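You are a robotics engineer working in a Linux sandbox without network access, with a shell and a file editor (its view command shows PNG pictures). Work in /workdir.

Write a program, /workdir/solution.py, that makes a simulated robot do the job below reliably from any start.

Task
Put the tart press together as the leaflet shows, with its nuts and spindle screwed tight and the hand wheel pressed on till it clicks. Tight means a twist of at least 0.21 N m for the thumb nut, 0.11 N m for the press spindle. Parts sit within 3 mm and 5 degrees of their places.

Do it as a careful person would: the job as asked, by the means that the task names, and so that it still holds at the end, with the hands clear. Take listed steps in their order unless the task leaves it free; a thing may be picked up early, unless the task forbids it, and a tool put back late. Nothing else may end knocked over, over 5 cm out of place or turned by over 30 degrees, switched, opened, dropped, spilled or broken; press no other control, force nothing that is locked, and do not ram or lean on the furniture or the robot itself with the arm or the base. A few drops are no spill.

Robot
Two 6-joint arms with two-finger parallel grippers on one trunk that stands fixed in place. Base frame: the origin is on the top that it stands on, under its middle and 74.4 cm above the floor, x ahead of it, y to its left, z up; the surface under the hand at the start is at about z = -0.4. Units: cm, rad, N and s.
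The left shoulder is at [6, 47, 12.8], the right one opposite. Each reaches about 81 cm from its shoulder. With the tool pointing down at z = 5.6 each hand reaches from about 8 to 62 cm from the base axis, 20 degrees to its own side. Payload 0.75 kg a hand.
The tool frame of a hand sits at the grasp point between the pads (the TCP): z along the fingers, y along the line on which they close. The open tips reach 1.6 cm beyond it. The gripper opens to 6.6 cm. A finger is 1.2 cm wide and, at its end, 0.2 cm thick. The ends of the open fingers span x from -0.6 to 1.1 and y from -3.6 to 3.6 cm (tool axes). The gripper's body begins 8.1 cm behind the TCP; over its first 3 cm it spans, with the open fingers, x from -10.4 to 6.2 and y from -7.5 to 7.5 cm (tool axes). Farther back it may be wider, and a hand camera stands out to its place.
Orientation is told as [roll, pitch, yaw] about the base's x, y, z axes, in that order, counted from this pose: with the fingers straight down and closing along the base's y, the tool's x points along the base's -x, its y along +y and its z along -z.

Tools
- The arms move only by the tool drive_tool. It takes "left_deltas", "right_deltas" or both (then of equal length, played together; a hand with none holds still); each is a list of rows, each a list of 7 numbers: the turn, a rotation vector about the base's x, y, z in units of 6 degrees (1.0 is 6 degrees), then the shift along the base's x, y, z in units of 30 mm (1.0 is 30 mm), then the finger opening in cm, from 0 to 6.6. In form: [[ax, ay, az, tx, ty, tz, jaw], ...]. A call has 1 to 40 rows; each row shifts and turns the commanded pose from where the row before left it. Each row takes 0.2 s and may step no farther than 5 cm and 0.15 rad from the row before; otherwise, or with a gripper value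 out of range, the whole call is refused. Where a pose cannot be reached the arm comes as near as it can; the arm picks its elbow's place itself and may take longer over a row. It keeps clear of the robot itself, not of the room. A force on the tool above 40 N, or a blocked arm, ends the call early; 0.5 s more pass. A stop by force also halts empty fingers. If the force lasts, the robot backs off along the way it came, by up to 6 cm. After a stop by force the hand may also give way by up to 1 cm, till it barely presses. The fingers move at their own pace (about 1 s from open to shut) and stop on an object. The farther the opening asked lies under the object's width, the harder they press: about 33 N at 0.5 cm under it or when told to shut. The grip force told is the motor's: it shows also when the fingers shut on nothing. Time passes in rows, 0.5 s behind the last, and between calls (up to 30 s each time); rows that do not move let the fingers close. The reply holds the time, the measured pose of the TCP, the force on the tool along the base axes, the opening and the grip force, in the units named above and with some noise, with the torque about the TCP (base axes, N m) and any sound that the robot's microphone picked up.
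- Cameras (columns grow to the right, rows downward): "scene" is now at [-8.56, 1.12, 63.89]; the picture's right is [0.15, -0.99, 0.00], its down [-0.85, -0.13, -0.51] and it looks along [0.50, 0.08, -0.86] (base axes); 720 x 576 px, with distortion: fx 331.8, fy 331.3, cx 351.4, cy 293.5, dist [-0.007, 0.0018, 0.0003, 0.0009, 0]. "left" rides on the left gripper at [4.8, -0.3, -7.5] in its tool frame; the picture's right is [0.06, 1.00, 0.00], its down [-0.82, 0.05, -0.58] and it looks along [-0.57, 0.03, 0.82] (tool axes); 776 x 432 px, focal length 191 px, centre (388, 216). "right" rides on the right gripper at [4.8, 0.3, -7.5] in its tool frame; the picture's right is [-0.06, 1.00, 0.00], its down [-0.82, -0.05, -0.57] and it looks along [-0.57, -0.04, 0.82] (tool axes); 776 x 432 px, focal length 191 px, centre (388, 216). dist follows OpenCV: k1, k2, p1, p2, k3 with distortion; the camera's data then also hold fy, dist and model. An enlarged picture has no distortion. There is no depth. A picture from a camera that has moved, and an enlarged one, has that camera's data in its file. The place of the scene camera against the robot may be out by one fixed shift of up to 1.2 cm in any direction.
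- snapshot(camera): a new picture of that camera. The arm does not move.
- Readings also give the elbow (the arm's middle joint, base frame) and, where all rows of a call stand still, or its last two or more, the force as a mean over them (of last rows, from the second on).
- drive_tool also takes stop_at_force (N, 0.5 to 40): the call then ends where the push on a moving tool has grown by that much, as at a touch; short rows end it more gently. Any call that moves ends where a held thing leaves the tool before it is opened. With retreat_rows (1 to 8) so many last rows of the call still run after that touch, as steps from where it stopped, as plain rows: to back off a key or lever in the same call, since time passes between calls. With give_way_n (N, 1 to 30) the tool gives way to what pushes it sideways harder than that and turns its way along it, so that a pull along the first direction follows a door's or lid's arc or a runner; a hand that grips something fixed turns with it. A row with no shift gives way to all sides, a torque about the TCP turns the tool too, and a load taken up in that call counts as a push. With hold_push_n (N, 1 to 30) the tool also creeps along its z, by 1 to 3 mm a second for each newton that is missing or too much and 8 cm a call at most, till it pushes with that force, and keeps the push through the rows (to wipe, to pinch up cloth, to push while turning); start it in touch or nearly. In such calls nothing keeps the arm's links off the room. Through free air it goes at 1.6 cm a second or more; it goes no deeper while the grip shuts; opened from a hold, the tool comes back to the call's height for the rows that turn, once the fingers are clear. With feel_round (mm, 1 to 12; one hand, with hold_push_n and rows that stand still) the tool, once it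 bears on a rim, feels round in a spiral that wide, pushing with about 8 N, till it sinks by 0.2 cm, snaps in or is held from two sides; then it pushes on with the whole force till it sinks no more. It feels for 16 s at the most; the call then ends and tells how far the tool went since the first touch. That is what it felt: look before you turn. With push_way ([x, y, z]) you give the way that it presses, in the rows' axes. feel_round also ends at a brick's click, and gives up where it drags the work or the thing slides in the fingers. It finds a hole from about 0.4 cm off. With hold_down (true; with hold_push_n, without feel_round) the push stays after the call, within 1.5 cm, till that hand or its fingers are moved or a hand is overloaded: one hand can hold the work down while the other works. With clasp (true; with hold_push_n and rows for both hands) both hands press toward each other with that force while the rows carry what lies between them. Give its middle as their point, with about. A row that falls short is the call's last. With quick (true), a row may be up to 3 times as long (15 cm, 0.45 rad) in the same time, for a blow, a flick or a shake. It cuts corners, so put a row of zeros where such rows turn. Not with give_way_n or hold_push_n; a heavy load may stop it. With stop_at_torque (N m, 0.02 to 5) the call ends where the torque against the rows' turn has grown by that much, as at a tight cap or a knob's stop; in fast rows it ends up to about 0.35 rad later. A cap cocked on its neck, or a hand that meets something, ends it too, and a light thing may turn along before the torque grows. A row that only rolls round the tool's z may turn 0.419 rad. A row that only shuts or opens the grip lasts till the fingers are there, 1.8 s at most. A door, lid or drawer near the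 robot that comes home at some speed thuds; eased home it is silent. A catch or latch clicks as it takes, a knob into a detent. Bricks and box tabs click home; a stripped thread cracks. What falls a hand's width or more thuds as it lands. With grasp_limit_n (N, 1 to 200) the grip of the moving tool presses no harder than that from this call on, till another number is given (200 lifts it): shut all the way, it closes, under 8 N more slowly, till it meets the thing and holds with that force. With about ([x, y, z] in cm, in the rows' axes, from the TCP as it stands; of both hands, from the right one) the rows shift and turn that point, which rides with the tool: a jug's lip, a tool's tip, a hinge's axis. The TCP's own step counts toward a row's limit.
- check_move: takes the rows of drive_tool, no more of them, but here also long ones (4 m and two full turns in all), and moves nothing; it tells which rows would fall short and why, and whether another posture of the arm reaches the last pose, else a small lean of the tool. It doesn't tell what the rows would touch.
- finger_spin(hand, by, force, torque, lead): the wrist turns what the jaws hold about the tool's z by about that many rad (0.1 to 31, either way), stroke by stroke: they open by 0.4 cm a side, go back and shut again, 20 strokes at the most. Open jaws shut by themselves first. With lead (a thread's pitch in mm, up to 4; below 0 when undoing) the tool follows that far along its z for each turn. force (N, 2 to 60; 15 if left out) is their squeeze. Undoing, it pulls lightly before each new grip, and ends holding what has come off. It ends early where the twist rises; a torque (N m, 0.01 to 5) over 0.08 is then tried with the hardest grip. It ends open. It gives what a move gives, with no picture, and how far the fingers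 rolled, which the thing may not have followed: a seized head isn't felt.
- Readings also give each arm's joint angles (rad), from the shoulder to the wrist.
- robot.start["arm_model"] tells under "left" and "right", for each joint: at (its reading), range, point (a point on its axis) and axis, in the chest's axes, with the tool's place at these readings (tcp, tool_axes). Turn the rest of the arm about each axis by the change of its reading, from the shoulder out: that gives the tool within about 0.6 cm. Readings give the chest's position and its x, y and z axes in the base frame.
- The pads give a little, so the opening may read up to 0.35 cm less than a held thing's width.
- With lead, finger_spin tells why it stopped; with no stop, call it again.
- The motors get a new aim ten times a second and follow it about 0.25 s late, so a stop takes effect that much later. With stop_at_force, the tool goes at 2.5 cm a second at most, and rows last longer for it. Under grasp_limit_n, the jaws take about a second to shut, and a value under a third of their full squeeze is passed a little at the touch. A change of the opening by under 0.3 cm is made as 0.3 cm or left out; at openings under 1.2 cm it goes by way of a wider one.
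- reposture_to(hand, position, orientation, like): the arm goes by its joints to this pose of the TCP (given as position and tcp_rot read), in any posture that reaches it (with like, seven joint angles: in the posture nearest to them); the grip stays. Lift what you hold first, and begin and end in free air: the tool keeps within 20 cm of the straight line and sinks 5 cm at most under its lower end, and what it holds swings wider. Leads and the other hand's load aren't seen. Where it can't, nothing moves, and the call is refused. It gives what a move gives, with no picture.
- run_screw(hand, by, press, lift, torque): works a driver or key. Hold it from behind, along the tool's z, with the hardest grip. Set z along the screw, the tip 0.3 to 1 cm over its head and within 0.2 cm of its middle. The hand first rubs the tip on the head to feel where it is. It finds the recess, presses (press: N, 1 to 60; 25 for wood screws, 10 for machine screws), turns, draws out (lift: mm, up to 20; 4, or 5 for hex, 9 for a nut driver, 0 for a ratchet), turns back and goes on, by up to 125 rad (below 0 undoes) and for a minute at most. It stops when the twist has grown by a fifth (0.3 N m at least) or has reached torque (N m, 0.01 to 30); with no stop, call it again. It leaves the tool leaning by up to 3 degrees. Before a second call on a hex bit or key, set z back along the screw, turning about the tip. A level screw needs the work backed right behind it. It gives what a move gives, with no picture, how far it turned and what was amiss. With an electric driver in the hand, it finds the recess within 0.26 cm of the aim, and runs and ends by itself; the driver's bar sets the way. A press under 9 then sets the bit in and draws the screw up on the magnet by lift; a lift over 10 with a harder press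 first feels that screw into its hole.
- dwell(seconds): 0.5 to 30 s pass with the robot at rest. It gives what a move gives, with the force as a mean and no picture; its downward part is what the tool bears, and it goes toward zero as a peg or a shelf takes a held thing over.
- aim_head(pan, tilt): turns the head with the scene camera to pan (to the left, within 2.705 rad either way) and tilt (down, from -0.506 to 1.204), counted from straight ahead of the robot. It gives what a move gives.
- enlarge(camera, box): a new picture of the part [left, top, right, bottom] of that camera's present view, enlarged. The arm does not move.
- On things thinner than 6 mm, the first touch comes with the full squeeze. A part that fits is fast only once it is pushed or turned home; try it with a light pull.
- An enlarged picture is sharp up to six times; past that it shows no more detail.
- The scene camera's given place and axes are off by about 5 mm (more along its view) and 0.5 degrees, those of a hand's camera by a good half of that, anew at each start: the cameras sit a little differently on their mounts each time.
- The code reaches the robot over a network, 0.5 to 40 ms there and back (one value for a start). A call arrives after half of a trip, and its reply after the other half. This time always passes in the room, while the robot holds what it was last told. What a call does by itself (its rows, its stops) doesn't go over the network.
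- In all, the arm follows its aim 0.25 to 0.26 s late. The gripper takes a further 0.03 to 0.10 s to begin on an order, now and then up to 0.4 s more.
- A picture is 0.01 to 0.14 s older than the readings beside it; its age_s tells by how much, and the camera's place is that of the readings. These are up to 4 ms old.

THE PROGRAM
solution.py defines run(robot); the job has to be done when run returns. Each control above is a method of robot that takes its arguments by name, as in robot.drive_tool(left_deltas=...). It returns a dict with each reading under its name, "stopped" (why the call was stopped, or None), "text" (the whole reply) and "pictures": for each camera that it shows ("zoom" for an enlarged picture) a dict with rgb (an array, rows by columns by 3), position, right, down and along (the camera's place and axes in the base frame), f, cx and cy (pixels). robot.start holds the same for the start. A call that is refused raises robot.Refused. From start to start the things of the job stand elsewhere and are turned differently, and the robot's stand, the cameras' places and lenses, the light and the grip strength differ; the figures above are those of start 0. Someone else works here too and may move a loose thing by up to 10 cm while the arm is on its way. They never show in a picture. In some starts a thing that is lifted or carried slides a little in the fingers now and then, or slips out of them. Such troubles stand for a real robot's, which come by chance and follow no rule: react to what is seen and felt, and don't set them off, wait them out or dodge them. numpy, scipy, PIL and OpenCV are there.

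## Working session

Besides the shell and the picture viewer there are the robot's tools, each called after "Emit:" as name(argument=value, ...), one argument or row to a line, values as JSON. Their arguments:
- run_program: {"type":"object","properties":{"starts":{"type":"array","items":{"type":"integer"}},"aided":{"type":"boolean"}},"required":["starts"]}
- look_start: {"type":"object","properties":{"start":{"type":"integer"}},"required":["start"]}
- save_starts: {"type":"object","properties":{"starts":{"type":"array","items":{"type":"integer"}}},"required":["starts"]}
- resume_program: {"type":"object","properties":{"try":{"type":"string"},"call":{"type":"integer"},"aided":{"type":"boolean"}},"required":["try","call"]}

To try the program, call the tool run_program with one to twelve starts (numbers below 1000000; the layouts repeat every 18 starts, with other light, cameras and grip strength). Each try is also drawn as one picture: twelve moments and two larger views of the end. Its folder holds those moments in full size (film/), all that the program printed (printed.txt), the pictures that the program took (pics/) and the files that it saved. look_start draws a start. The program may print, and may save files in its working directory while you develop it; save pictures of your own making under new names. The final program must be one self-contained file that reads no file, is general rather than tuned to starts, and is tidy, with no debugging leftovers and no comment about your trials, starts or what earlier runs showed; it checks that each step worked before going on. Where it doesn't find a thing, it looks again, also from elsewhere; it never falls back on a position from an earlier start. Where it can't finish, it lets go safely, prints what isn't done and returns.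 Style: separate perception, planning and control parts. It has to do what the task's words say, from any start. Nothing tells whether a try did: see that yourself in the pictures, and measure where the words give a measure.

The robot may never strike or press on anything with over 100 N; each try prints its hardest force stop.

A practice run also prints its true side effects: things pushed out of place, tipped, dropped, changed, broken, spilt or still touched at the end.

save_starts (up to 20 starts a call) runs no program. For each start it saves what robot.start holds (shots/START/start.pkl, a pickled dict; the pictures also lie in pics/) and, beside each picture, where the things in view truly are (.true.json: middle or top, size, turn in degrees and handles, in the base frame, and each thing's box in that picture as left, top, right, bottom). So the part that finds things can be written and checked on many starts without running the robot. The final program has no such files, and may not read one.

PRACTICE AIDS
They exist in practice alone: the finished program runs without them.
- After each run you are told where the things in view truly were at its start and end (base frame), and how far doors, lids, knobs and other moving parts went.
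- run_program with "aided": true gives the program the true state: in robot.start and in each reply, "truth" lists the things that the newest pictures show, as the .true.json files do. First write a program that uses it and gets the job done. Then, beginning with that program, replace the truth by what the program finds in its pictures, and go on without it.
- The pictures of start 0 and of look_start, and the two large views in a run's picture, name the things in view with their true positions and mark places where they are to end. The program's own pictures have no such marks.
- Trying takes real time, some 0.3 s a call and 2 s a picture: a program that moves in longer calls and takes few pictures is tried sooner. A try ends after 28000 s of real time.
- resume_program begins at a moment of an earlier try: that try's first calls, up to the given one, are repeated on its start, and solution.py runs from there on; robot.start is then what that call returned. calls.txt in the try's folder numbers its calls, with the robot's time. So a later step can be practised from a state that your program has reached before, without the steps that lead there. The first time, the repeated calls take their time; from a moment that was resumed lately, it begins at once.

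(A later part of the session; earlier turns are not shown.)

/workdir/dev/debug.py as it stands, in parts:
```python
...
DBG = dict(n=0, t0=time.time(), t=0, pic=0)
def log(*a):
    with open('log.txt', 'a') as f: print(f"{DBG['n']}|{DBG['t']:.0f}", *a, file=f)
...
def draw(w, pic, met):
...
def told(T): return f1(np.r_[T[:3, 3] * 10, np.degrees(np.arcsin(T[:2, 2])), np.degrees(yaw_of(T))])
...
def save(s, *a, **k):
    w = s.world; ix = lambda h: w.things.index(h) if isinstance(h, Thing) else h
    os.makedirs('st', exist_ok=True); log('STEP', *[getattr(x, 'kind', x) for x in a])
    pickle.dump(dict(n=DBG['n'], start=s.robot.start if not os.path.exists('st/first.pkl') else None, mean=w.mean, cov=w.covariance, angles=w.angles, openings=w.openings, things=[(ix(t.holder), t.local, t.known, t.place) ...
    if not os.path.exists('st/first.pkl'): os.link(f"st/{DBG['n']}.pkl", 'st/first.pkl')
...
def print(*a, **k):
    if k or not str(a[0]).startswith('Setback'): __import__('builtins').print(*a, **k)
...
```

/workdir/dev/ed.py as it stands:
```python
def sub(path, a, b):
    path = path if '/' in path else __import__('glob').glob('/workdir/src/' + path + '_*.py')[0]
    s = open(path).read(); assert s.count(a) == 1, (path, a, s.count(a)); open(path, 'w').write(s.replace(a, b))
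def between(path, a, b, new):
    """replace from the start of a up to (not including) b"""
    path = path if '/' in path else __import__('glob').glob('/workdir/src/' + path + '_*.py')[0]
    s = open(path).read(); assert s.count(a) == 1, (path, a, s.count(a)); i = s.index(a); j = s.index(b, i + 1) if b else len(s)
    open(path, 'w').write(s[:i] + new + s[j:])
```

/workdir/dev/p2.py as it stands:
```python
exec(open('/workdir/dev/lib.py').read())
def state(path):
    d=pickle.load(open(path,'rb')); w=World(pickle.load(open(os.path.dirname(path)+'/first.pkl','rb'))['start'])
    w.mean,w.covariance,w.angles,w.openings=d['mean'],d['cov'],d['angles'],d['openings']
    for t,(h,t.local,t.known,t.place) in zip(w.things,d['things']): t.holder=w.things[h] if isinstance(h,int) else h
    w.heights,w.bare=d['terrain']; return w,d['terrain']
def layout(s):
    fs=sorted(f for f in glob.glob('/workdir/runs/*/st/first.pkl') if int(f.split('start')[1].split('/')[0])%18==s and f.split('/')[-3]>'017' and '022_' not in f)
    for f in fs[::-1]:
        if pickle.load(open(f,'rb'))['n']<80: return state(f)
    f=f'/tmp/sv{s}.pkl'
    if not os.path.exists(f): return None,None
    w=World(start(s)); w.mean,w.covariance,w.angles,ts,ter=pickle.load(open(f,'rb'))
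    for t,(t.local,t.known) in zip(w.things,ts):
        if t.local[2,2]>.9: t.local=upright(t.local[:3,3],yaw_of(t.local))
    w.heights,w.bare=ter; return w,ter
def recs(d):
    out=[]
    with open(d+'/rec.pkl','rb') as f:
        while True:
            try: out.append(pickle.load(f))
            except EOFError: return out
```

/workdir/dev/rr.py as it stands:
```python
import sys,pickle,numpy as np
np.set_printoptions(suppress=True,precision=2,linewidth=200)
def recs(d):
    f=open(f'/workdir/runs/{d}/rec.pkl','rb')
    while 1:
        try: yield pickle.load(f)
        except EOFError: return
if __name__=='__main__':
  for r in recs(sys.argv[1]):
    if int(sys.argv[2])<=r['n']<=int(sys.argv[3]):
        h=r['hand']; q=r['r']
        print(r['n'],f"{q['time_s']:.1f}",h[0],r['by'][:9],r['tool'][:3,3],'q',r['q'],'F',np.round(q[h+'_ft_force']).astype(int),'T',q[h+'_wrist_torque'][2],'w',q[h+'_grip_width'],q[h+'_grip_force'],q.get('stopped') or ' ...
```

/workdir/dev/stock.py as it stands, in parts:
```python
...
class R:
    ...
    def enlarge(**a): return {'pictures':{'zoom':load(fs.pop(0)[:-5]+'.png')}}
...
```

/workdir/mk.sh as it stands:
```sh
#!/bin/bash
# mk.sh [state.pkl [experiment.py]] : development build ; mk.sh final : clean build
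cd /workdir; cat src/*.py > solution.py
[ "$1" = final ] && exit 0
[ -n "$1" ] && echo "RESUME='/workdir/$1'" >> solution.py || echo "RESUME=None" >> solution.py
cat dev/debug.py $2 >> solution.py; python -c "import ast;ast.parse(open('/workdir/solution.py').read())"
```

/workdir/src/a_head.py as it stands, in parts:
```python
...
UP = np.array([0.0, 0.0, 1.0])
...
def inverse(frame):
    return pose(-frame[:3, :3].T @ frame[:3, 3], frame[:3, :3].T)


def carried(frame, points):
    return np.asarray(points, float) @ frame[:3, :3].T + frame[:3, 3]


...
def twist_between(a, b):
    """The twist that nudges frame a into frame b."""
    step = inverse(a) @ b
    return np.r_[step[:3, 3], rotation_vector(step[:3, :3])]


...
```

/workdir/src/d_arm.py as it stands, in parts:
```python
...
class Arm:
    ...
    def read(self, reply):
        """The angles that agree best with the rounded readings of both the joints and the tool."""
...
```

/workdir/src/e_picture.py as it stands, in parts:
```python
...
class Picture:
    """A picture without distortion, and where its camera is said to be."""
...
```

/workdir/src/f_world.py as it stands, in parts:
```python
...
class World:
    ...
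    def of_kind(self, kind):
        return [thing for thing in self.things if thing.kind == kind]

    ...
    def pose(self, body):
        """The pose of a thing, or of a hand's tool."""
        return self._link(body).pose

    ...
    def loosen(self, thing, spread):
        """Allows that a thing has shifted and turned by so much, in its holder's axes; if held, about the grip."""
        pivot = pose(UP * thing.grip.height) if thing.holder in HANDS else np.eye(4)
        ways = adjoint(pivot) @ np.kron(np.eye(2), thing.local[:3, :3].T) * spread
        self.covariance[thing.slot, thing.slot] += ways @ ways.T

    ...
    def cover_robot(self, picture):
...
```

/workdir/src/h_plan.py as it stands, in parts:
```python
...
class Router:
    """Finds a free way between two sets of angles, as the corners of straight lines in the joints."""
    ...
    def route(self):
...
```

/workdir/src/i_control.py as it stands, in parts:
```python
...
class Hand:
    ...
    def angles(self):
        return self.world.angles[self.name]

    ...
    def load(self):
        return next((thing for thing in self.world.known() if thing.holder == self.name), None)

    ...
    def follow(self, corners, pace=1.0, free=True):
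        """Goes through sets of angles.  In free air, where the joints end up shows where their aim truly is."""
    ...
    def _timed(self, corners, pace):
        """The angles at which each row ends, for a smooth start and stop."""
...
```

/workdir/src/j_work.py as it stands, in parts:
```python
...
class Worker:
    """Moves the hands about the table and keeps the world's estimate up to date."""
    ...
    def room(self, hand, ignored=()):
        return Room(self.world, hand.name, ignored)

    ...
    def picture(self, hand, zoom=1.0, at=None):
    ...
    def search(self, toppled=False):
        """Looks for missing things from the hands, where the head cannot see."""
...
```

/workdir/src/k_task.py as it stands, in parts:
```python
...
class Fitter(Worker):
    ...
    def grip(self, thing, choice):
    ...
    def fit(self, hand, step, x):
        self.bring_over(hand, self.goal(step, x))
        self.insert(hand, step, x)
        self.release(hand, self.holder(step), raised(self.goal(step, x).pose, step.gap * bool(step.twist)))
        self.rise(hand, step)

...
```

View /tmp/m.png

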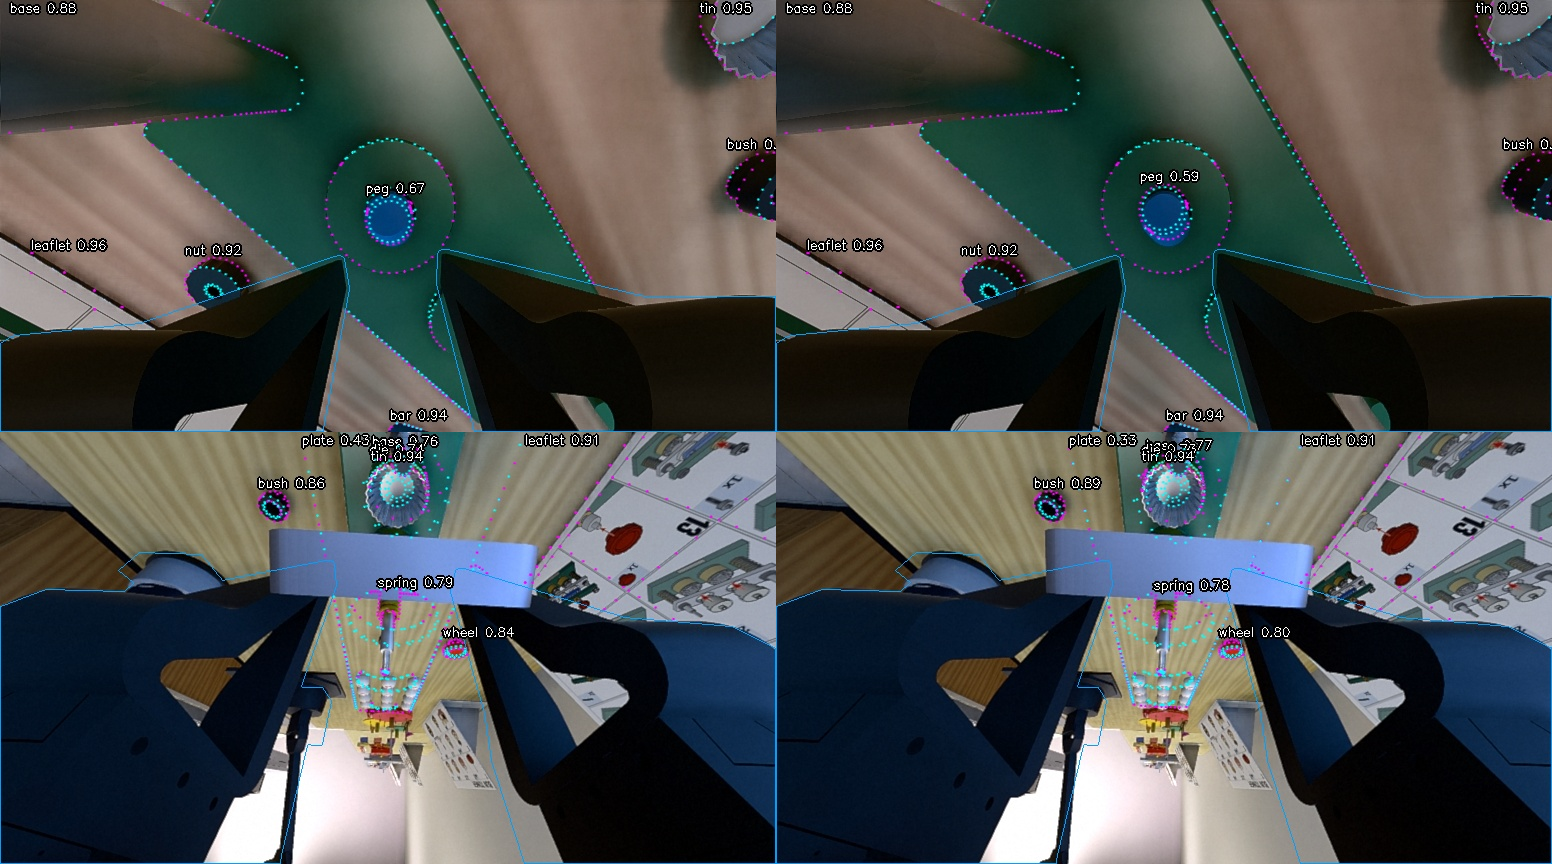

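```bash
cd /workdir && grep -n "made out" runs/0*/log.txt | cut -c1-100; awk -F'|' '$1>=417 && $1<=445' runs/045_start86/log.txt | cut -c1-160; grep -B5 -A14 "made out" runs/042_start69/log.txt | cut -c1-160; cd dev; python rr.py 045_start86 409 417; cat rl.py
```

```text
runs/039_start51/log.txt:217:599|805 SETBACK the plate can't be made out in the fingers
runs/042_start69/log.txt:164:463|597 SETBACK the plate can't be made out in the fingers
runs/045_start86/log.txt:151:415|550 SETBACK the plate can't be made out in the fingers
417|554 STEP recovered
419|559   look tool [-0.6 -0.7 0.5 -0.3 0.0 0.1] base 0.76 [0.1 -0.1 -0.0] plate 0.84 [3.1 -0.0 -12.5 0.4 -12.0 0.0]
421|568   look tool [0.8 0.2 -0.0 0.1 0.0 0.1] base 0.76 [0.0 0.0 0.0] plate 0.85 [0.0 -0.1 0.2 0.1 0.4 0.0]
426|573   desc 5 to 0.60 got 0.63 [0.1 0.3 0.0 -0.2 -0.0] [0.5 -2.4 1.9]
430|577   desc 4 to -0.80 got 0.06 [0.3 0.3 -0.0 -0.1 -0.2] [2.7 -10.2 16.4]
434|581   look tool [0.2 -0.4 -0.0 -0.0 0.0 0.0] base 0.81 [0.1 -0.1 -0.0] plate 0.86 [0.1 -0.4 0.0 -0.0 -0.1 0.2]
434|581 put plate None [79.8 139.7 0.0 -0.0 0.1 -59.8]
434|581 take plate left cost 1.0 [81.0 137.6 18.7 0.0 -0.1 120.2] [-1.5 0.2 2.2 -0.0 0.8 -0.5]
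436|587   look tool [0.5 -0.1 0.1 0.0 -0.0 -0.0] base 0.80 [-0.0 0.0 -0.0] plate 0.87 [0.3 -0.3 0.0 0.0 -0.0 0.0]
442|594   desc 6 to 0.00 got 0.08 [-0.5 -0.2 0.1 0.0 -0.0] [1.5 -1.7 5.8]
444|596   took 5.56 27.6
451|586   look tool [0.1 -0.5 1.3 0.1 0.2 0.0] base 0.00 [0.0 0.0 0.0] plate 0.82 [-0.5 -0.6 0.0 0.0 0.0 0.1]
458|593   desc 7 to 0.00 got 0.08 [0.3 0.8 0.4 0.1 0.3] [-6.6 -2.3 25.5]
460|596   took 5.58 32.9
462|597   look tool [0.0 -0.0 -0.0 -0.0 -0.0 0.0] base 0.00 [-0.0 -0.0 -0.0] plate 0.56 [-0.0 -0.2 0.7 -0.9 4.6 -0.4]
463|597   look tool [-0.0 -0.0 0.0 0.0 -0.0 -0.0] base 0.00 [0.0 0.0 0.0] plate 0.54 [-0.4 0.0 -2.1 0.1 6.2 -0.3]
463|597 SETBACK the plate can't be made out in the fingers
465|601 STEP recovered
467|609   look tool [0.2 -0.3 -0.4 0.1 -0.0 -0.1] base 0.00 [0.0 0.0 0.0] plate 0.53 [-0.9 -0.2 -0.6 0.2 4.8 -0.4]
468|609   look tool [0.1 0.1 -0.1 0.0 -0.0 -0.0] base 0.00 [-0.0 -0.0 -0.0] plate 0.54 [-0.8 -0.1 -2.4 0.2 6.3 -0.3]
473|615   desc 5 to 0.60 got 0.56 [-0.3 1.1 0.0 -0.1 0.2] [4.5 -0.3 3.3]
477|618   desc 4 to -0.80 got -0.02 [1.0 0.8 0.0 -0.2 0.2] [2.6 -0.6 11.6]
481|622   look tool [-0.0 0.6 -0.1 -0.0 -0.0 0.0] base 0.00 [0.1 -0.2 -0.0] plate 0.83 [0.1 0.5 -0.0 -0.0 -0.0 -0.5]
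481|622 put plate None [449.7 529.6 -0.0 -0.0 -0.1 149.5]
481|622 take plate left cost 0.9 [451.8 528.4 18.7 0.0 0.1 149.5] [0.1 0.3 1.9 0.0 0.9 0.7]
483|624   look tool [0.0 0.0 0.4 -0.0 -0.0 -0.1] base 0.00 [0.0 0.0 0.0] plate 0.82 [-0.1 0.2 0.0 0.0 -0.1 0.0]
489|631   desc 6 to 0.00 got 0.01 [-0.4 -0.3 0.0 0.2 -0.1] [2.5 1.0 5.3]
491|633   took 5.55 32.8
493|635   look tool [0.0 -0.0 0.3 -0.0 -0.0 -0.0] base 0.00 [0.0 -0.0 -0.0] plate 0.87 [-0.5 -0.1 -0.1 -0.1 0.1 0.1]
495|640   look tool [0.7 0.2 -0.2 -0.0 0.0 0.1] base 0.88 [-0.2 -0.2 0.1] plate 0.88 [0.1 0.0 0.1 -0.1 0.2 -0.0]
499|645   desc 4 to 5.75 got 5.78 [0.4 -0.3 -0.4 -0.0 -0.0] [3.1 -6.8 3.2]
409 540.7 l send [20.75 57.25  1.96] q [ 0.89 -0.09  2.56 -0.32  0.92  2.53] F [ 0  2 -3] T 0.08 w 6.61 0.0  
410 542.4 l send [20.72 57.24  1.95] q [ 0.89 -0.09  2.56 -0.32  0.92  2.53] F [5 6 0] T -0.05 w 5.58 26.2  
411 544.1 l send [20.99 57.4   5.42] q [ 0.88 -0.2   2.5  -0.29  1.08  2.47] F [  0   1 -11] T 0.1 w 5.58 26.9  
413 549.6 l send [33.24 18.88 20.47] q [-0.65 -0.03  1.74 -0.32  1.24  0.96] F [2 0 3] T -0.08 w 5.58 27.2  
416 552.4 l new [33.25 18.93 20.49] q [-0.65 -0.03  1.74 -0.32  1.24  0.96] F [2 0 3] T -0.11 w 5.58 27.0  
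417 554.0 l send [33.14 18.95 22.29] q [-0.65 -0.03  1.68 -0.31  1.31  0.95] F [  0  -1 -10] T 0.04 w 5.58 27.2  
from rr import *
for r in recs(sys.argv[1]):
    if int(sys.argv[2])<=r['n']<=int(sys.argv[3]):
        h=r['hand']; q=r['r']
        print(r['n'],r['control'][:3],r['tool'][:3,3],'q',np.round(r['q'][[1,2,4]]*1e3).astype(int),f"{r['q'][5]:.1f}",'lag',np.round((r['aim']-r['q'])[:5]*1e3).astype(int),'F',np.round(q[h+'_ft_force']).astype(int),q[h+'_wrist_torque'][2],'w',q[h+'_grip_width'])
```

```bash
cd /workdir && python - <<'E'
import cv2,numpy as np
a=[cv2.resize(cv2.imread(f'/workdir/runs/{s}/ov/{n:04d}.jpg'),(776,432)) for s,n in(('045_start86',412),('045_start86',419),('042_start69',462),('039_start51',599))]
cv2.imwrite('/tmp/m.png',np.vstack([np.hstack(a[:2]),np.hstack(a[2:])]))
E
cd dev; python rr.py 042_start69 452 461
```

```text
452 587.7 l send [ 0.5  31.15  2.92] q [-2.27 -0.07  2.52  0.37  1.05  0.49] F [-2 -1  6] T 0.16 w 6.6 0.1  
453 588.6 l nudge [ 0.52 31.14  2.68] q [-2.27 -0.06  2.53  0.37  1.04  0.49] F [-2 -1  7] T 0.13 w 6.6 0.1  
454 589.5 l nudge [ 0.62 31.12  2.36] q [-2.27 -0.05  2.53  0.38  1.02  0.48] F [-1 -2  4] T 0.13 w 6.6 0.0  
455 590.5 l nudge [ 0.58 31.09  2.12] q [-2.27 -0.04  2.53  0.38  1.01  0.47] F [ 0 -2  6] T 0.12 w 6.6 0.1  
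456 591.4 l nudge [ 0.56 31.03  1.88] q [-2.27 -0.03  2.54  0.39  1.    0.46] F [-2  0  6] T 0.1 w 6.6 0.1  
457 592.3 l nudge [ 0.57 31.03  1.86] q [-2.27 -0.03  2.54  0.39  1.    0.46] F [-1  0 10] T 0.16 w 6.6 0.1  
458 593.3 l nudge [ 0.54 31.04  1.86] q [-2.27 -0.03  2.54  0.39  1.    0.46] F [-7 -2 26] T 0.35 w 6.6 0.1  
459 594.0 l send [ 0.58 31.09  1.88] q [-2.28 -0.03  2.54  0.39  1.    0.46] F [ 0 -2 -6] T -0.17 w 6.6 0.0  
460 595.6 l send [ 0.59 31.12  1.88] q [-2.28 -0.03  2.54  0.39  1.    0.47] F [-1 -2 -1] T -0.04 w 5.58 32.9  
461 597.4 l send [ 0.47 30.63  5.39] q [-2.26 -0.13  2.48  0.36  1.15  0.53] F [ -1   0 -12] T -0.15 w 5.58 33.3  
```

View /tmp/m.png

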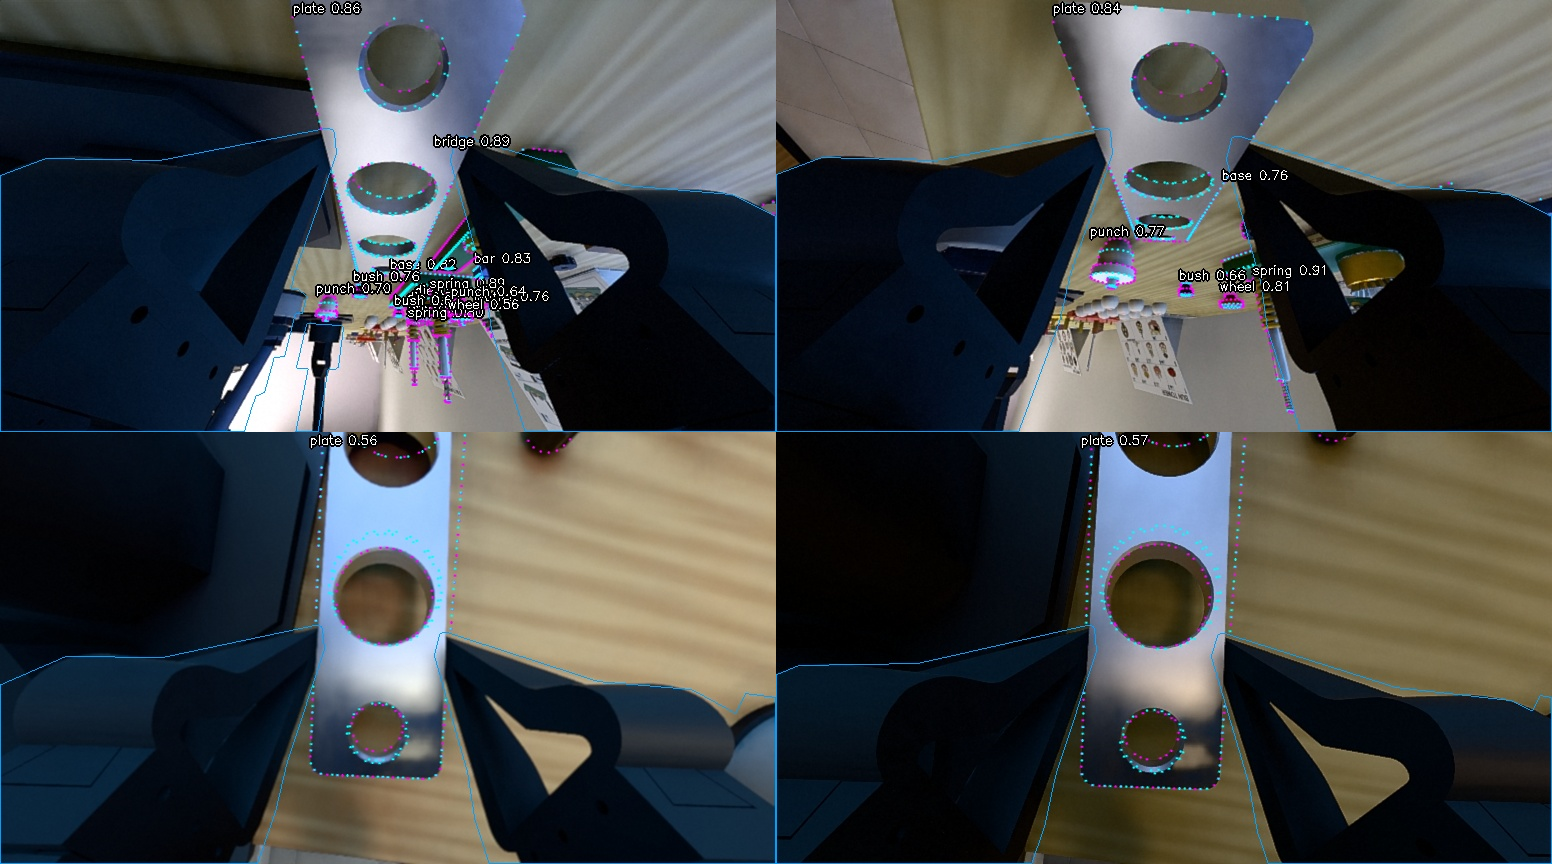

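```bash
cd /workdir && cat > dev/x_plate.py <<'E'
STEPS = tuple(s for s in STEPS if s.kind in ('plate',))
def go(s, hand, angles):
    s.last_goal = angles
    corners = Router(s.room(hand), hand.angles, angles, max(hand.opening, hand.jaw), hand.load).route()
    if hand.load:
        if DBG.get('shots'): raise RuntimeError('enough')
        way = hand._timed(np.array([hand.angles, *corners]), 0.75)
        for i, part in enumerate([[]] + np.array_split(way, 5)):
            if len(part): hand.follow(list(part), 0.75)
            pic = s.robot.enlarge(camera='scene', box=[0, 60, 400, 460])['pictures']['zoom']['rgb']
            cv2.imwrite(f'shot{i}.png', pic[..., ::-1]); log('shot', i, told(s.world.pose(hand.load)))
            cv2.imwrite(f'hand{i}.png', s.picture(hand).rgb[..., ::-1])
        DBG['shots'] = 1
    else: hand.follow(corners)
Worker.go = go
E
./mk.sh "" dev/x_plate.py
```

```text
(no output)
```

Emit:
run_program(
  starts=[69],
)

```text
start 69: the program ran to its end; ended at 1149 s after 429 calls; force stops 0; side effects: none; picture: runs/046_start69/film.png
truly, at the start (base frame, cm): tart press base middle [32.2, 5.8, 7.9], turned -84.0 degrees; centring peg middle [41.1, 19.8, 0.4], turned -28.0 degrees; cup die middle [41.3, -22.4, 0.8], turned 70.0 degrees; fluted tart tin middle [36.1, -12.9, 0.6], turned 90.0 degrees; pillar spring middle [11.0, -4.0, 3.0], turned 159.0 degrees; guide bush middle [20.8, 16.7, 0.6], turned 94.0 degrees; shell punch middle [53.0, -35.5, 2.3], turned 9.0 degrees; centring peg middle [29.0, -11.2, 0.4], turned -71.0 degrees; cup die middle [22.6, -18.6, 0.8], turned -19.0 degrees; fluted tart tin middle [18.5, 2.6, 0.6], turned 87.0 degrees; pillar spring middle [22.3, -30.2, 3.0], turned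 71.0 degrees; guide bush middle [13.1, -24.6, 0.6], turned -130.0 degrees; shell punch middle [27.2, -37.0, 2.3], turned -111.0 degrees; punch plate middle [7.8, 32.4, 0.1], turned -169.0 degrees; pressure bar middle [39.8, 27.4, 0.1], turned -162.0 degrees; press bridge middle [26.2, 38.4, 0.7], turned -82.0 degrees
truly, at the end (base frame, cm): tart press base middle [32.2, 5.8, 7.9], turned -84.0 degrees; centring peg middle [41.1, 19.8, 0.4], turned -28.0 degrees; cup die middle [41.3, -22.4, 0.8], turned 70.0 degrees; fluted tart tin middle [36.1, -12.9, 0.6], turned 90.0 degrees; pillar spring middle [11.0, -4.0, 3.0], turned 159.0 degrees; guide bush middle [20.8, 16.7, 0.6], turned 94.0 degrees; shell punch middle [53.0, -35.5, 2.3], turned 9.0 degrees; centring peg middle [29.0, -11.2, 0.4], turned -71.0 degrees; cup die middle [22.6, -18.6, 0.8], turned -19.0 degrees; fluted tart tin middle [18.5, 2.6, 0.6], turned 87.0 degrees; pillar spring middle [22.3, -30.2, 3.0], turned 71.0 degrees; guide bush middle [13.1, -24.6, 0.6], turned -130.0 degrees; shell punch middle [27.2, -37.0, 2.3], turned -111.0 degrees; punch plate middle [32.2, 6.1, 2.9], turned 97.0 degrees; pressure bar middle [39.8, 27.4, 0.1], turned -162.0 degrees; press bridge middle [26.2, 38.4, 0.7], turned -82.0 degrees
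Not fitted: plate.
```

```bash
cd /workdir && ./mk.sh && grep -E "shot|take|put" runs/046_start69/log.txt | cut -c1-150; python - <<'E'
import cv2,numpy as np
a=[np.vstack([cv2.resize(cv2.imread(f'/workdir/runs/046_start69/shot{i}.png'),(400,400),interpolation=cv2.INTER_AREA),cv2.resize(cv2.imread(f'/workdir/runs/046_start69/hand{i}.png'),(400,223),interpolation=cv2.INTER_AREA)]) for i in range(6)]
cv2.imwrite('/tmp/m.png',np.vstack([np.hstack(a[:3]),np.hstack(a[3:])]))
E
```

```text
36|73 take plate left cost 4.5 [6.9 310.6 17.8 26.4 5.1 11.4] [-2.3 -0.0 2.5 0.4 1.0 0.5]
48|90 shot 0 [70.3 318.0 32.9 0.1 0.2 11.5]
51|94 shot 1 [82.4 227.3 106.7 0.9 14.4 62.6]
54|97 shot 2 [200.3 164.6 210.2 -13.0 23.6 118.7]
57|100 shot 3 [201.2 112.6 188.0 -25.5 10.9 179.8]
60|103 shot 4 [251.4 64.5 182.7 -16.2 -2.3 -124.7]
63|106 shot 5 [319.0 59.4 183.3 -0.0 -0.5 -83.2]
88|129 SETBACK the plate isn't where it was put
```

View /tmp/m.png

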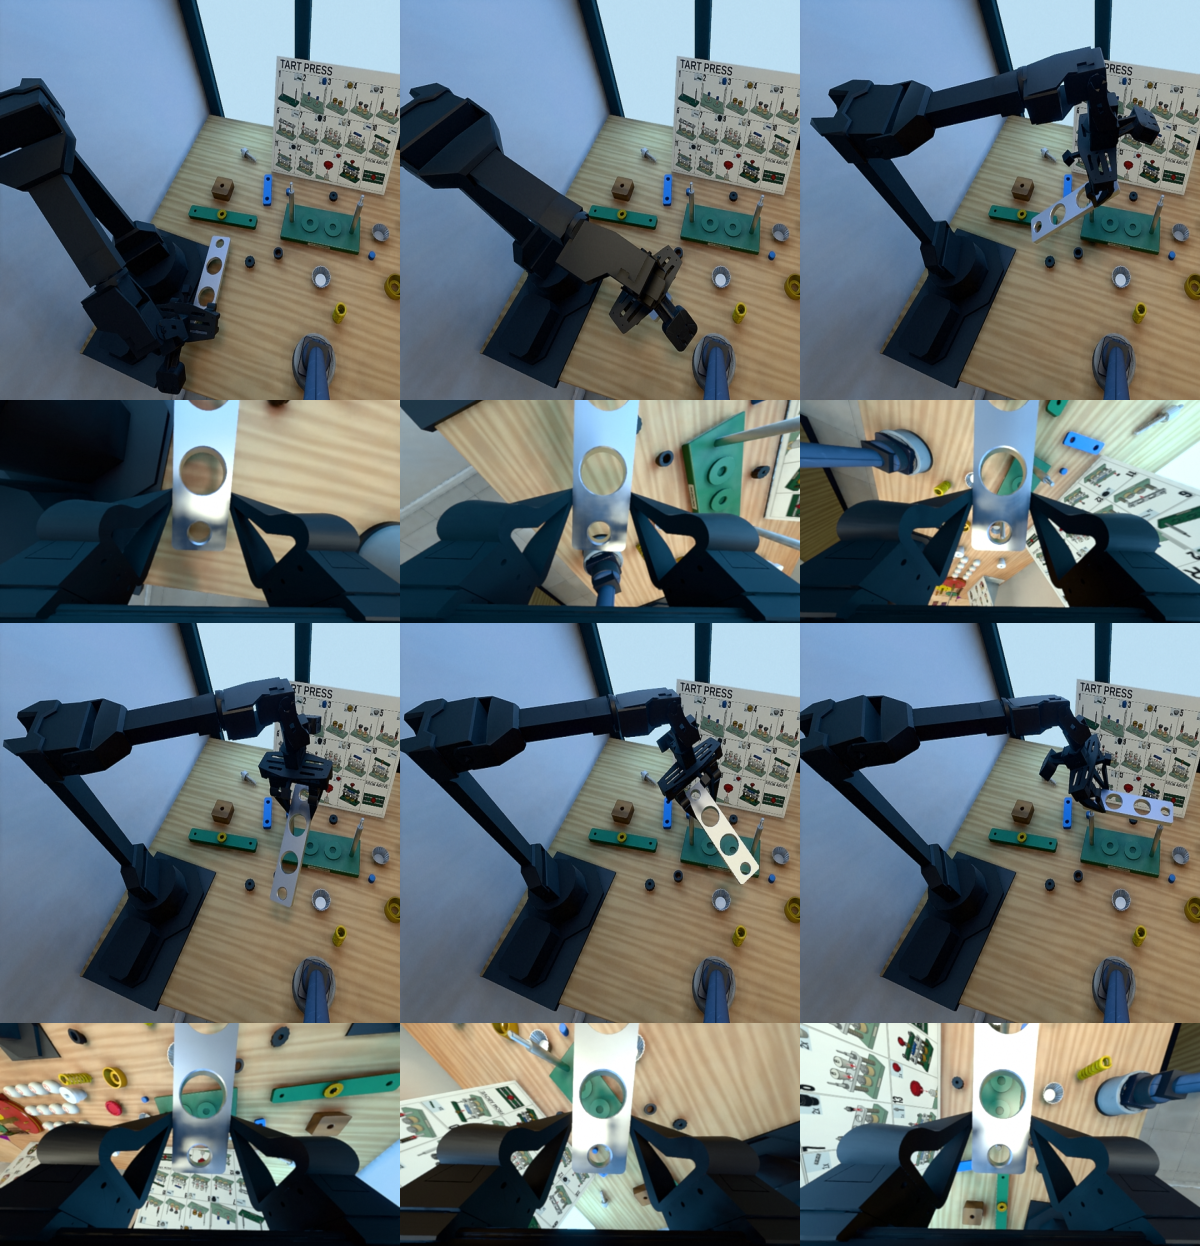

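```bash
cd /workdir && awk -F'|' '$1>=36 && $1<=70' runs/046_start69/log.txt | grep -v shot | cut -c1-150; cat dev/stock.py | head -30; ls runs/042_start69/pics | wc -l;  ls runs/042_start69/pics | head -8; sed -n 460,464p runs/042_start69/calls.txt | cut -c1-150; ls runs/042_start69/st
```

```text
36|73 detect left missing [] new peg[40.8 19.9]0.84
36|73 STEP plate 0
36|73 take plate left cost 4.5 [6.9 310.6 17.8 26.4 5.1 11.4] [-2.3 -0.0 2.5 0.4 1.0 0.5]
38|80   look tool [-0.4 -0.2 1.2 0.1 0.1 -0.0] base 0.00 [-0.0 0.1 0.0] plate 0.83 [-0.2 -0.7 0.0 0.0 0.0 0.0]
43|86   desc 5 to 0.00 got 0.04 [-0.2 0.6 -0.0 -0.0 -0.1] [-1.8 -1.5 5.1]
45|88   took 5.58 33.1
47|90   look tool [-0.0 -0.0 0.0 -0.0 -0.0 -0.0] base 0.00 [0.0 0.0 0.0] plate 0.84 [0.0 0.0 -0.4 -0.5 0.1 0.4]
65|106   look tool [0.2 -0.6 -0.6 0.1 0.1 0.0] base 0.80 [-0.0 -0.0 0.0] plate 0.84 [-0.1 0.0 -0.4 0.2 0.5 -0.2]
# offline take_stock: python dev/stock.py RUN state k(th set of scene tiles) stepindex x
exec(open('/workdir/dev/p2.py').read())
import resource
d='/workdir/runs/'+sys.argv[1]; w,_=state(f'{d}/st/{sys.argv[2]}.pkl'); k=int(sys.argv[3]); w.chart(w.heights,w.bare)
fs=[f for f in sorted(glob.glob(d+'/pics/*zoom.json'),key=lambda f:int(f.split('/')[-1].split('_')[0])) if json.load(open(f))['position'][2]>50][6*k:6*k+6]
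class R:
    start=pickle.load(open(d+'/st/first.pkl','rb'))['start']
    def enlarge(**a): return {'pictures':{'zoom':load(fs.pop(0)[:-5]+'.png')}}
f=Fitter(R); f.world=w; f.park=lambda h:w.angles.update({h.name:f.rest_angles(h)}); f.search=lambda **k:None
for h in f.hands.values(): h.world=w
miss=[t for t in w.things if not t.known]; t0=time.time()
f.take_stock(STEPS[int(sys.argv[4])],float(sys.argv[5]))
for t in miss: print(t.kind,t.known,t.holder and t.holder.kind,t.local[:3,3],t.local[:3,2],t.score)
print(time.time()-t0,resource.getrusage(0).ru_maxrss//1000)
396
000_left.json
000_left.png
000_right.json
000_right.png
000_scene.json
000_scene.png
005_zoom.json
005_zoom.png
460 595.6 s drive_tool
461 597.4 s drive_tool
462 597.4 s enlarge
463 597.6 s enlarge
464 599.8 s dwell
1012.pkl
102.pkl
1196.pkl
1359.pkl
1422.pkl
161.pkl
201.pkl
245.pkl
275.pkl
280.pkl
315.pkl
36.pkl
377.pkl
449.pkl
465.pkl
516.pkl
606.pkl
697.pkl
731.pkl
792.pkl
823.pkl
859.pkl
first.pkl
```

```bash
cd /workdir && cat > /tmp/e.py <<'E'
exec(open('/workdir/dev/ed.py').read())
sub('f','pivot = pose(UP * thing.grip.height) if','pivot = pose(carried(inverse(thing.local), UP)) if')
E
python /tmp/e.py; cat > /tmp/t.py <<'E'
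exec(open('/workdir/dev/p2.py').read())
out=[]
for run,st,n in (('042_start69',465,463),('039_start51',601,599),('045_start86',417,415)):
    d='/workdir/runs/'+run; ov=cv2.imread(f'{d}/ov/{n:04d}.jpg').astype(float)
    fs=[f for f in glob.glob(d+'/pics/*zoom.png') if Image.open(f).size==ov.shape[1::-1]]
    f=min(fs,key=lambda f:np.abs(cv2.imread(f)-ov).mean())
    for sp in ((0.4, 0.03, 0.4, 0.03, 0.25, 0.03),(0.4, 0.03, 0.4, 0.03, 0.5, 0.03)):
        w,_=state(f'{d}/st/{st}.pkl'); t=w.of_kind('plate')[0]; pic=Picture('left',load(f)); 
        R={r['n']:r for r in recs(d)}; r=R[max(k for k in R if k<n)]; w.angles['left']=r['q']
        w.cover_robot(pic); b=t.local; w.loosen(t,sp); m=w.fit(pic,[t]); print(run,m[t],twist_between(b,t.local)*(10,10,10,57,57,57)); out.append(cv2.resize(draw(w,pic,[t],m),(600,334)))
Image.fromarray(np.vstack([np.hstack(out[i:i+2]) for i in (0,2,4)])).save('/tmp/m.png')
E
python /tmp/t.py
```

```text
042_start69 0.8130221611574873 [ -2.78  -0.05 -11.57  -0.68  10.78  -0.21]
042_start69 0.8177140770899524 [ -2.8   -0.05 -11.59  -0.69  10.79  -0.21]
039_start51 0.869548158390347 [ -2.2   -0.02 -10.89  -0.11  10.34   0.03]
039_start51 0.8701977533362665 [ -2.21  -0.02 -10.88  -0.07  10.34   0.03]
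045_start86 0.37270280803735445 [0. 0. 0. 0. 0. 0.]
045_start86 0.41240567600884376 [0. 0. 0. 0. 0. 0.]
```

```bash
cd /workdir && cat > /tmp/e.py <<'E'
exec(open('/workdir/dev/ed.py').read())
sub('f','pivot = pose(carried(inverse(thing.local), UP)) if','pivot = pose(UP * thing.grip.height) if')
E
python /tmp/e.py; cat > dev/ls.py <<'E'
import glob,re,collections,numpy as np,sys
S=collections.defaultdict(list)
for f in sorted(sum([glob.glob('/workdir/runs/'+a+'*/log.txt') for a in sys.argv[1:]],[])):
    L=open(f).read().split('\n'); held=False
    for i,l in enumerate(L):
        if ' took ' in l: held=True
        if ' take ' in l or 'STEP' in l or ' put ' in l: held=False
        m=re.search(r'look .* base .*?\] (\w+) ([\d.]+) ',l)
        if m:
            ph='put' if ' put ' in L[i+1] or 'pressed' in L[i+1] or 'was put' in ' '.join(L[i+1:i+4]) else 'held' if held else 'free'
            S[m[1],ph].append(float(m[2]))
for k,v in sorted(S.items()): v=np.sort(v); print(*k,len(v),'med',np.median(v),'low',*v[v>.5][:7])
E
python dev/ls.py 039 042 043 045
```

```text
bar free 30 med 0.89 low 0.84 0.85 0.85 0.87 0.87 0.88 0.88
bar held 90 med 0.91 low 0.88 0.88 0.89 0.89 0.89 0.89 0.89
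bar put 30 med 0.9 low 0.87 0.87 0.88 0.88 0.88 0.89 0.89
bridge free 31 med 0.91 low 0.89 0.89 0.89 0.9 0.9 0.9 0.9
bridge held 93 med 0.91 low 0.74 0.86 0.87 0.87 0.87 0.87 0.87
bridge put 30 med 0.89 low 0.81 0.83 0.83 0.85 0.85 0.85 0.86
bush free 77 med 0.88 low 0.8 0.82 0.82 0.83 0.84 0.84 0.84
bush held 210 med 0.87 low 0.73 0.78 0.79 0.79 0.79 0.8 0.8
bush put 135 med 0.89 low 0.82 0.83 0.83 0.84 0.84 0.85 0.85
die free 102 med 0.89 low 0.79 0.82 0.84 0.84 0.85 0.85 0.85
die held 259 med 0.88 low 0.82 0.82 0.83 0.83 0.83 0.83 0.84
die put 91 med 0.88 low 0.8 0.81 0.82 0.83 0.83 0.83 0.84
nut free 664 med 0.91 low 0.52 0.53 0.58 0.58 0.87 0.88 0.88
nut held 171 med 0.9 low 0.87 0.87 0.87 0.88 0.88 0.88 0.88
nut put 56 med 0.91 low 0.88 0.89 0.89 0.89 0.9 0.9 0.9
peg free 88 med 0.9 low 0.83 0.86 0.86 0.86 0.87 0.87 0.87
peg held 244 med 0.89 low 0.79 0.81 0.81 0.82 0.82 0.82 0.83
peg put 158 med 0.9 low 0.59 0.67 0.84 0.84 0.85 0.85 0.86
plate free 43 med 0.87 low 0.53 0.54 0.59 0.59 0.82 0.82 0.83
plate held 108 med 0.89 low 0.54 0.56 0.57 0.6 0.71 0.74 0.8
plate put 36 med 0.87 low 0.79 0.82 0.83 0.83 0.83 0.85 0.85
punch free 100 med 0.9 low 0.8 0.84 0.85 0.86 0.86 0.86 0.86
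punch held 257 med 0.87 low 0.72 0.72 0.78 0.79 0.79 0.79 0.79
punch put 96 med 0.88 low 0.72 0.79 0.82 0.82 0.83 0.83 0.84
spindle free 341 med 0.89 low 0.53 0.54 0.81 0.81 0.82 0.82 0.83
spindle held 184 med 0.9 low 0.82 0.85 0.85 0.86 0.86 0.86 0.86
spindle put 65 med 0.9 low 0.81 0.84 0.85 0.85 0.85 0.85 0.85
spring free 109 med 0.94 low 0.57 0.63 0.87 0.87 0.88 0.92 0.92
spring held 272 med 0.94 low 0.88 0.88 0.88 0.89 0.89 0.89 0.89
spring put 96 med 0.94 low 0.79 0.92 0.92 0.93 0.93 0.93 0.93
tin free 98 med 0.96 low 0.68 0.76 0.94 0.94 0.95 0.95 0.95
tin held 249 med 0.95 low 0.92 0.92 0.93 0.93 0.93 0.94 0.94
tin put 88 med 0.96 low 0.58 0.63 0.93 0.94 0.94 0.94 0.94
wheel free 50 med 0.93 low 0.9 0.91 0.91 0.92 0.92 0.92 0.92
wheel held 128 med 0.92 low 0.86 0.87 0.88 0.89 0.9 0.9 0.9
wheel put 52 med 0.92 low 0.89 0.9 0.9 0.9 0.91 0.91 0.91
```

```bash
cd /workdir && ls && wc -l src/*.py && cat mk.sh && diff -r bak/src043 src | head -250
```

```text
bak
dev
mk.sh
mont.py
ov.sh
pics
runs
sb.sh
shots
solution.py
src
start0
   112 src/a_head.py
   227 src/b_shapes.py
   119 src/c_parts.py
    92 src/d_arm.py
   144 src/e_picture.py
   310 src/f_world.py
   252 src/g_detect.py
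   385 src/h_plan.py
   163 src/i_control.py
   220 src/j_work.py
   426 src/k_task.py
  2450 total
#!/bin/bash
# mk.sh [state.pkl [experiment.py]] : development build ; mk.sh final : clean build
cd /workdir; cat src/*.py > solution.py
[ "$1" = final ] && exit 0
[ -n "$1" ] && echo "RESUME='/workdir/$1'" >> solution.py || echo "RESUME=None" >> solution.py
cat dev/debug.py $2 >> solution.py; python -c "import ast;ast.parse(open('/workdir/solution.py').read())"
diff -r bak/src043/f_world.py src/f_world.py
30c30,31
<         self.grip, self.score, self.stopovers, self.suspect = GRIPS.get(kind), 0.0, 0, False
---
>         self.grip, self.score, self.stopovers = GRIPS.get(kind), 0.0, 0
>         self.handled = self.suspect = False
diff -r bak/src043/g_detect.py src/g_detect.py
37a38,42
>     def is_pierced(self, skin):
>         shape = SHAPES[self.kind]
>         core = 0.55 * np.abs(shape.skin - shape.middle).max(0)
>         return within(carried(inverse(self.pose), skin) - shape.middle, -core, core).any()
> 
120c125
<     def find(self, things, rests_of, low=(-12, -60), high=(80, 95), among=()):
---
>     def find(self, things, rests_of, low=(-12, -60), high=(80, 95), among=(), allows=bool):
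122c127
<         They may lie among some of the known things, but clear of the others."""
---
>         They may lie among some of the known things where a test allows it, but clear of the others."""
127c132
<                  if find.score > self.GOOD_SCORE - 0.05 * (kind == "spindle") and self._is_credible(find)]
---
>                  if find.score > self.GOOD_SCORE - 0.05 * (kind == "spindle") and self._is_credible(find) and allows(find)]
diff -r bak/src043/j_work.py src/j_work.py
54a55,63
>     def lift(self, hand, height):
>         """Takes a hand straight up by a height, or as far as it has room."""
>         def gap(rise):
>             return room.hand_gap(raised(hand.tool, rise), hand.opening, hand.opening)
> 
>         room, rises = self.room(hand), np.linspace(0, height, 2 + int(height))
>         free = itertools.takewhile(lambda rise: gap(rise) > min(gap(0), 0) - 0.3, rises)
>         self.glide(hand, raised(hand.tool, max(free)))
> 
176c185
<     def rummage(self, thing, holder, x, span, rests):
---
>     def rummage(self, thing, holder, x, span, rests, guided=False):
178c187,191
<         unless it has been found plainly elsewhere."""
---
>         unless it has been found plainly elsewhere.  Nothing but its guide may pass through it."""
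>         def allows(find):
>             middle = carried(inverse(frame) @ find.pose, thing.shape.middle)
>             return find.score > thing.score and within(np.abs(middle), (0, 0), span) and (guided or not find.is_pierced(solid))
> 
181a195
>         solid = Room(self.world, "left", [thing]).points
184,186c198,199
<         find = self.overview.find([thing], lambda kind: rests, frame[:2, 3] - reach, frame[:2, 3] + reach, among).get(thing)
<         if find and find.score > thing.score and within(np.abs(carried(inverse(frame) @ find.pose, thing.shape.middle)),
<                                                         (0, 0), span):
---
>         for find in self.overview.find([thing], lambda kind: rests, frame[:2, 3] - reach, frame[:2, 3] + reach, among,
>                                        allows).values():
diff -r bak/src043/k_task.py src/k_task.py
24c24
< LEDGES = {"base": (2.3, (12.5, 5.5)), "plate": (10.4, (11.6, 2.8)), "bridge": (15.65, (11.6, 1.8))}
---
> LEDGES = {"base": (2.45, (12.5, 5.5)), "plate": (10.4, (11.6, 2.8)), "bridge": (15.65, (11.6, 1.8))}
96c96
<         thing.suspect = thing.holder is world.base
---
>         thing.handled, thing.suspect = True, thing.holder is world.base
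175c175
<             self.glide(hand, raised(hand.tool, max(step.clear + 2 - lowest[2], 0)))
---
>             self.lift(hand, max(step.clear + 2 - lowest[2], 0))
208,209c208,210
<         self.descend(hand, self.tool_for(hand, stop.pose), hand.load.local[:3, 3], 0.6)
<         self.descend(hand, self.tool_for(hand, stop.pose), hand.load.local[:3, 3], -0.8, 0.0)
---
>         tool, foot = self.tool_for(hand, stop.pose), hand.load.local[:3, 3]
>         self.descend(hand, tool, foot, 0.6)
>         self.descend(hand, tool, foot, -0.8 if hand.load.grip.force > TOUCH else -0.1, 0.0)
307c308
<         """Looks again for all things; for a missing part of this step also at its place, in the block and on the press."""
---
>         """Looks again for all things; for a part that a hand has lost also at its place, in the block and on the press."""
309c310,311
<         missing = [thing for thing in world.of_kind(step.kind) if not thing.known]
---
>         unfitted = [thing for thing in world.of_kind(step.kind) if thing.place is None]
>         lost = [thing for thing in unfitted if not thing.known] * any(thing.handled for thing in unfitted)
312,320c314,318
<         for thing in missing:
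<             for guide in [step] + [STAND_UP] * (step.kind == "spindle"):
<                 heights = np.linspace(guide.foot, guide.entry, 1 + int(guide.entry - guide.foot))
<                 leans = (0, 0.3, 0.6) if thing.shape.round and len(heights) < 5 else (0,)
<                 rests = [pose(UP * (height + lean), rotation((lean, 0, 0))) for height in heights for lean in leans]
<                 self.rummage(thing, self.holder(guide), x, (2, 2), rests)
<             for kind, (height, span) in LEDGES.items():
<                 if kind == "base" or world.of_kind(kind)[0].place is not None:
<                     self.rummage(thing, world.base, 0, span, [raised(rest, height) for rest in thing.shape.rests])
---
>         for thing, guide in itertools.product(lost, [step] + [STAND_UP] * (step.kind == "spindle")):
>             heights = np.linspace(guide.foot, guide.entry, 1 + int(guide.entry - guide.foot))
>             leans = (0, 0.3, 0.6) if thing.shape.round and len(heights) < 5 else (0,)
>             rests = [pose(UP * (height + lean), rotation((lean, 0, 0))) for height in heights for lean in leans]
>             self.rummage(thing, self.holder(guide), x, (2, 2), rests, guided=True)
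321a320,322
>         for thing, (kind, (height, span)) in itertools.product(lost, LEDGES.items()):
>             if kind == "base" or world.of_kind(kind)[0].place is not None:
>                 self.rummage(thing, world.base, 0, span, [raised(rest, height) for rest in thing.shape.rests])
381c382
<                 self.glide(hand, raised(hand.tool, 2.0))
---
>                 self.lift(hand, 2.0)
```

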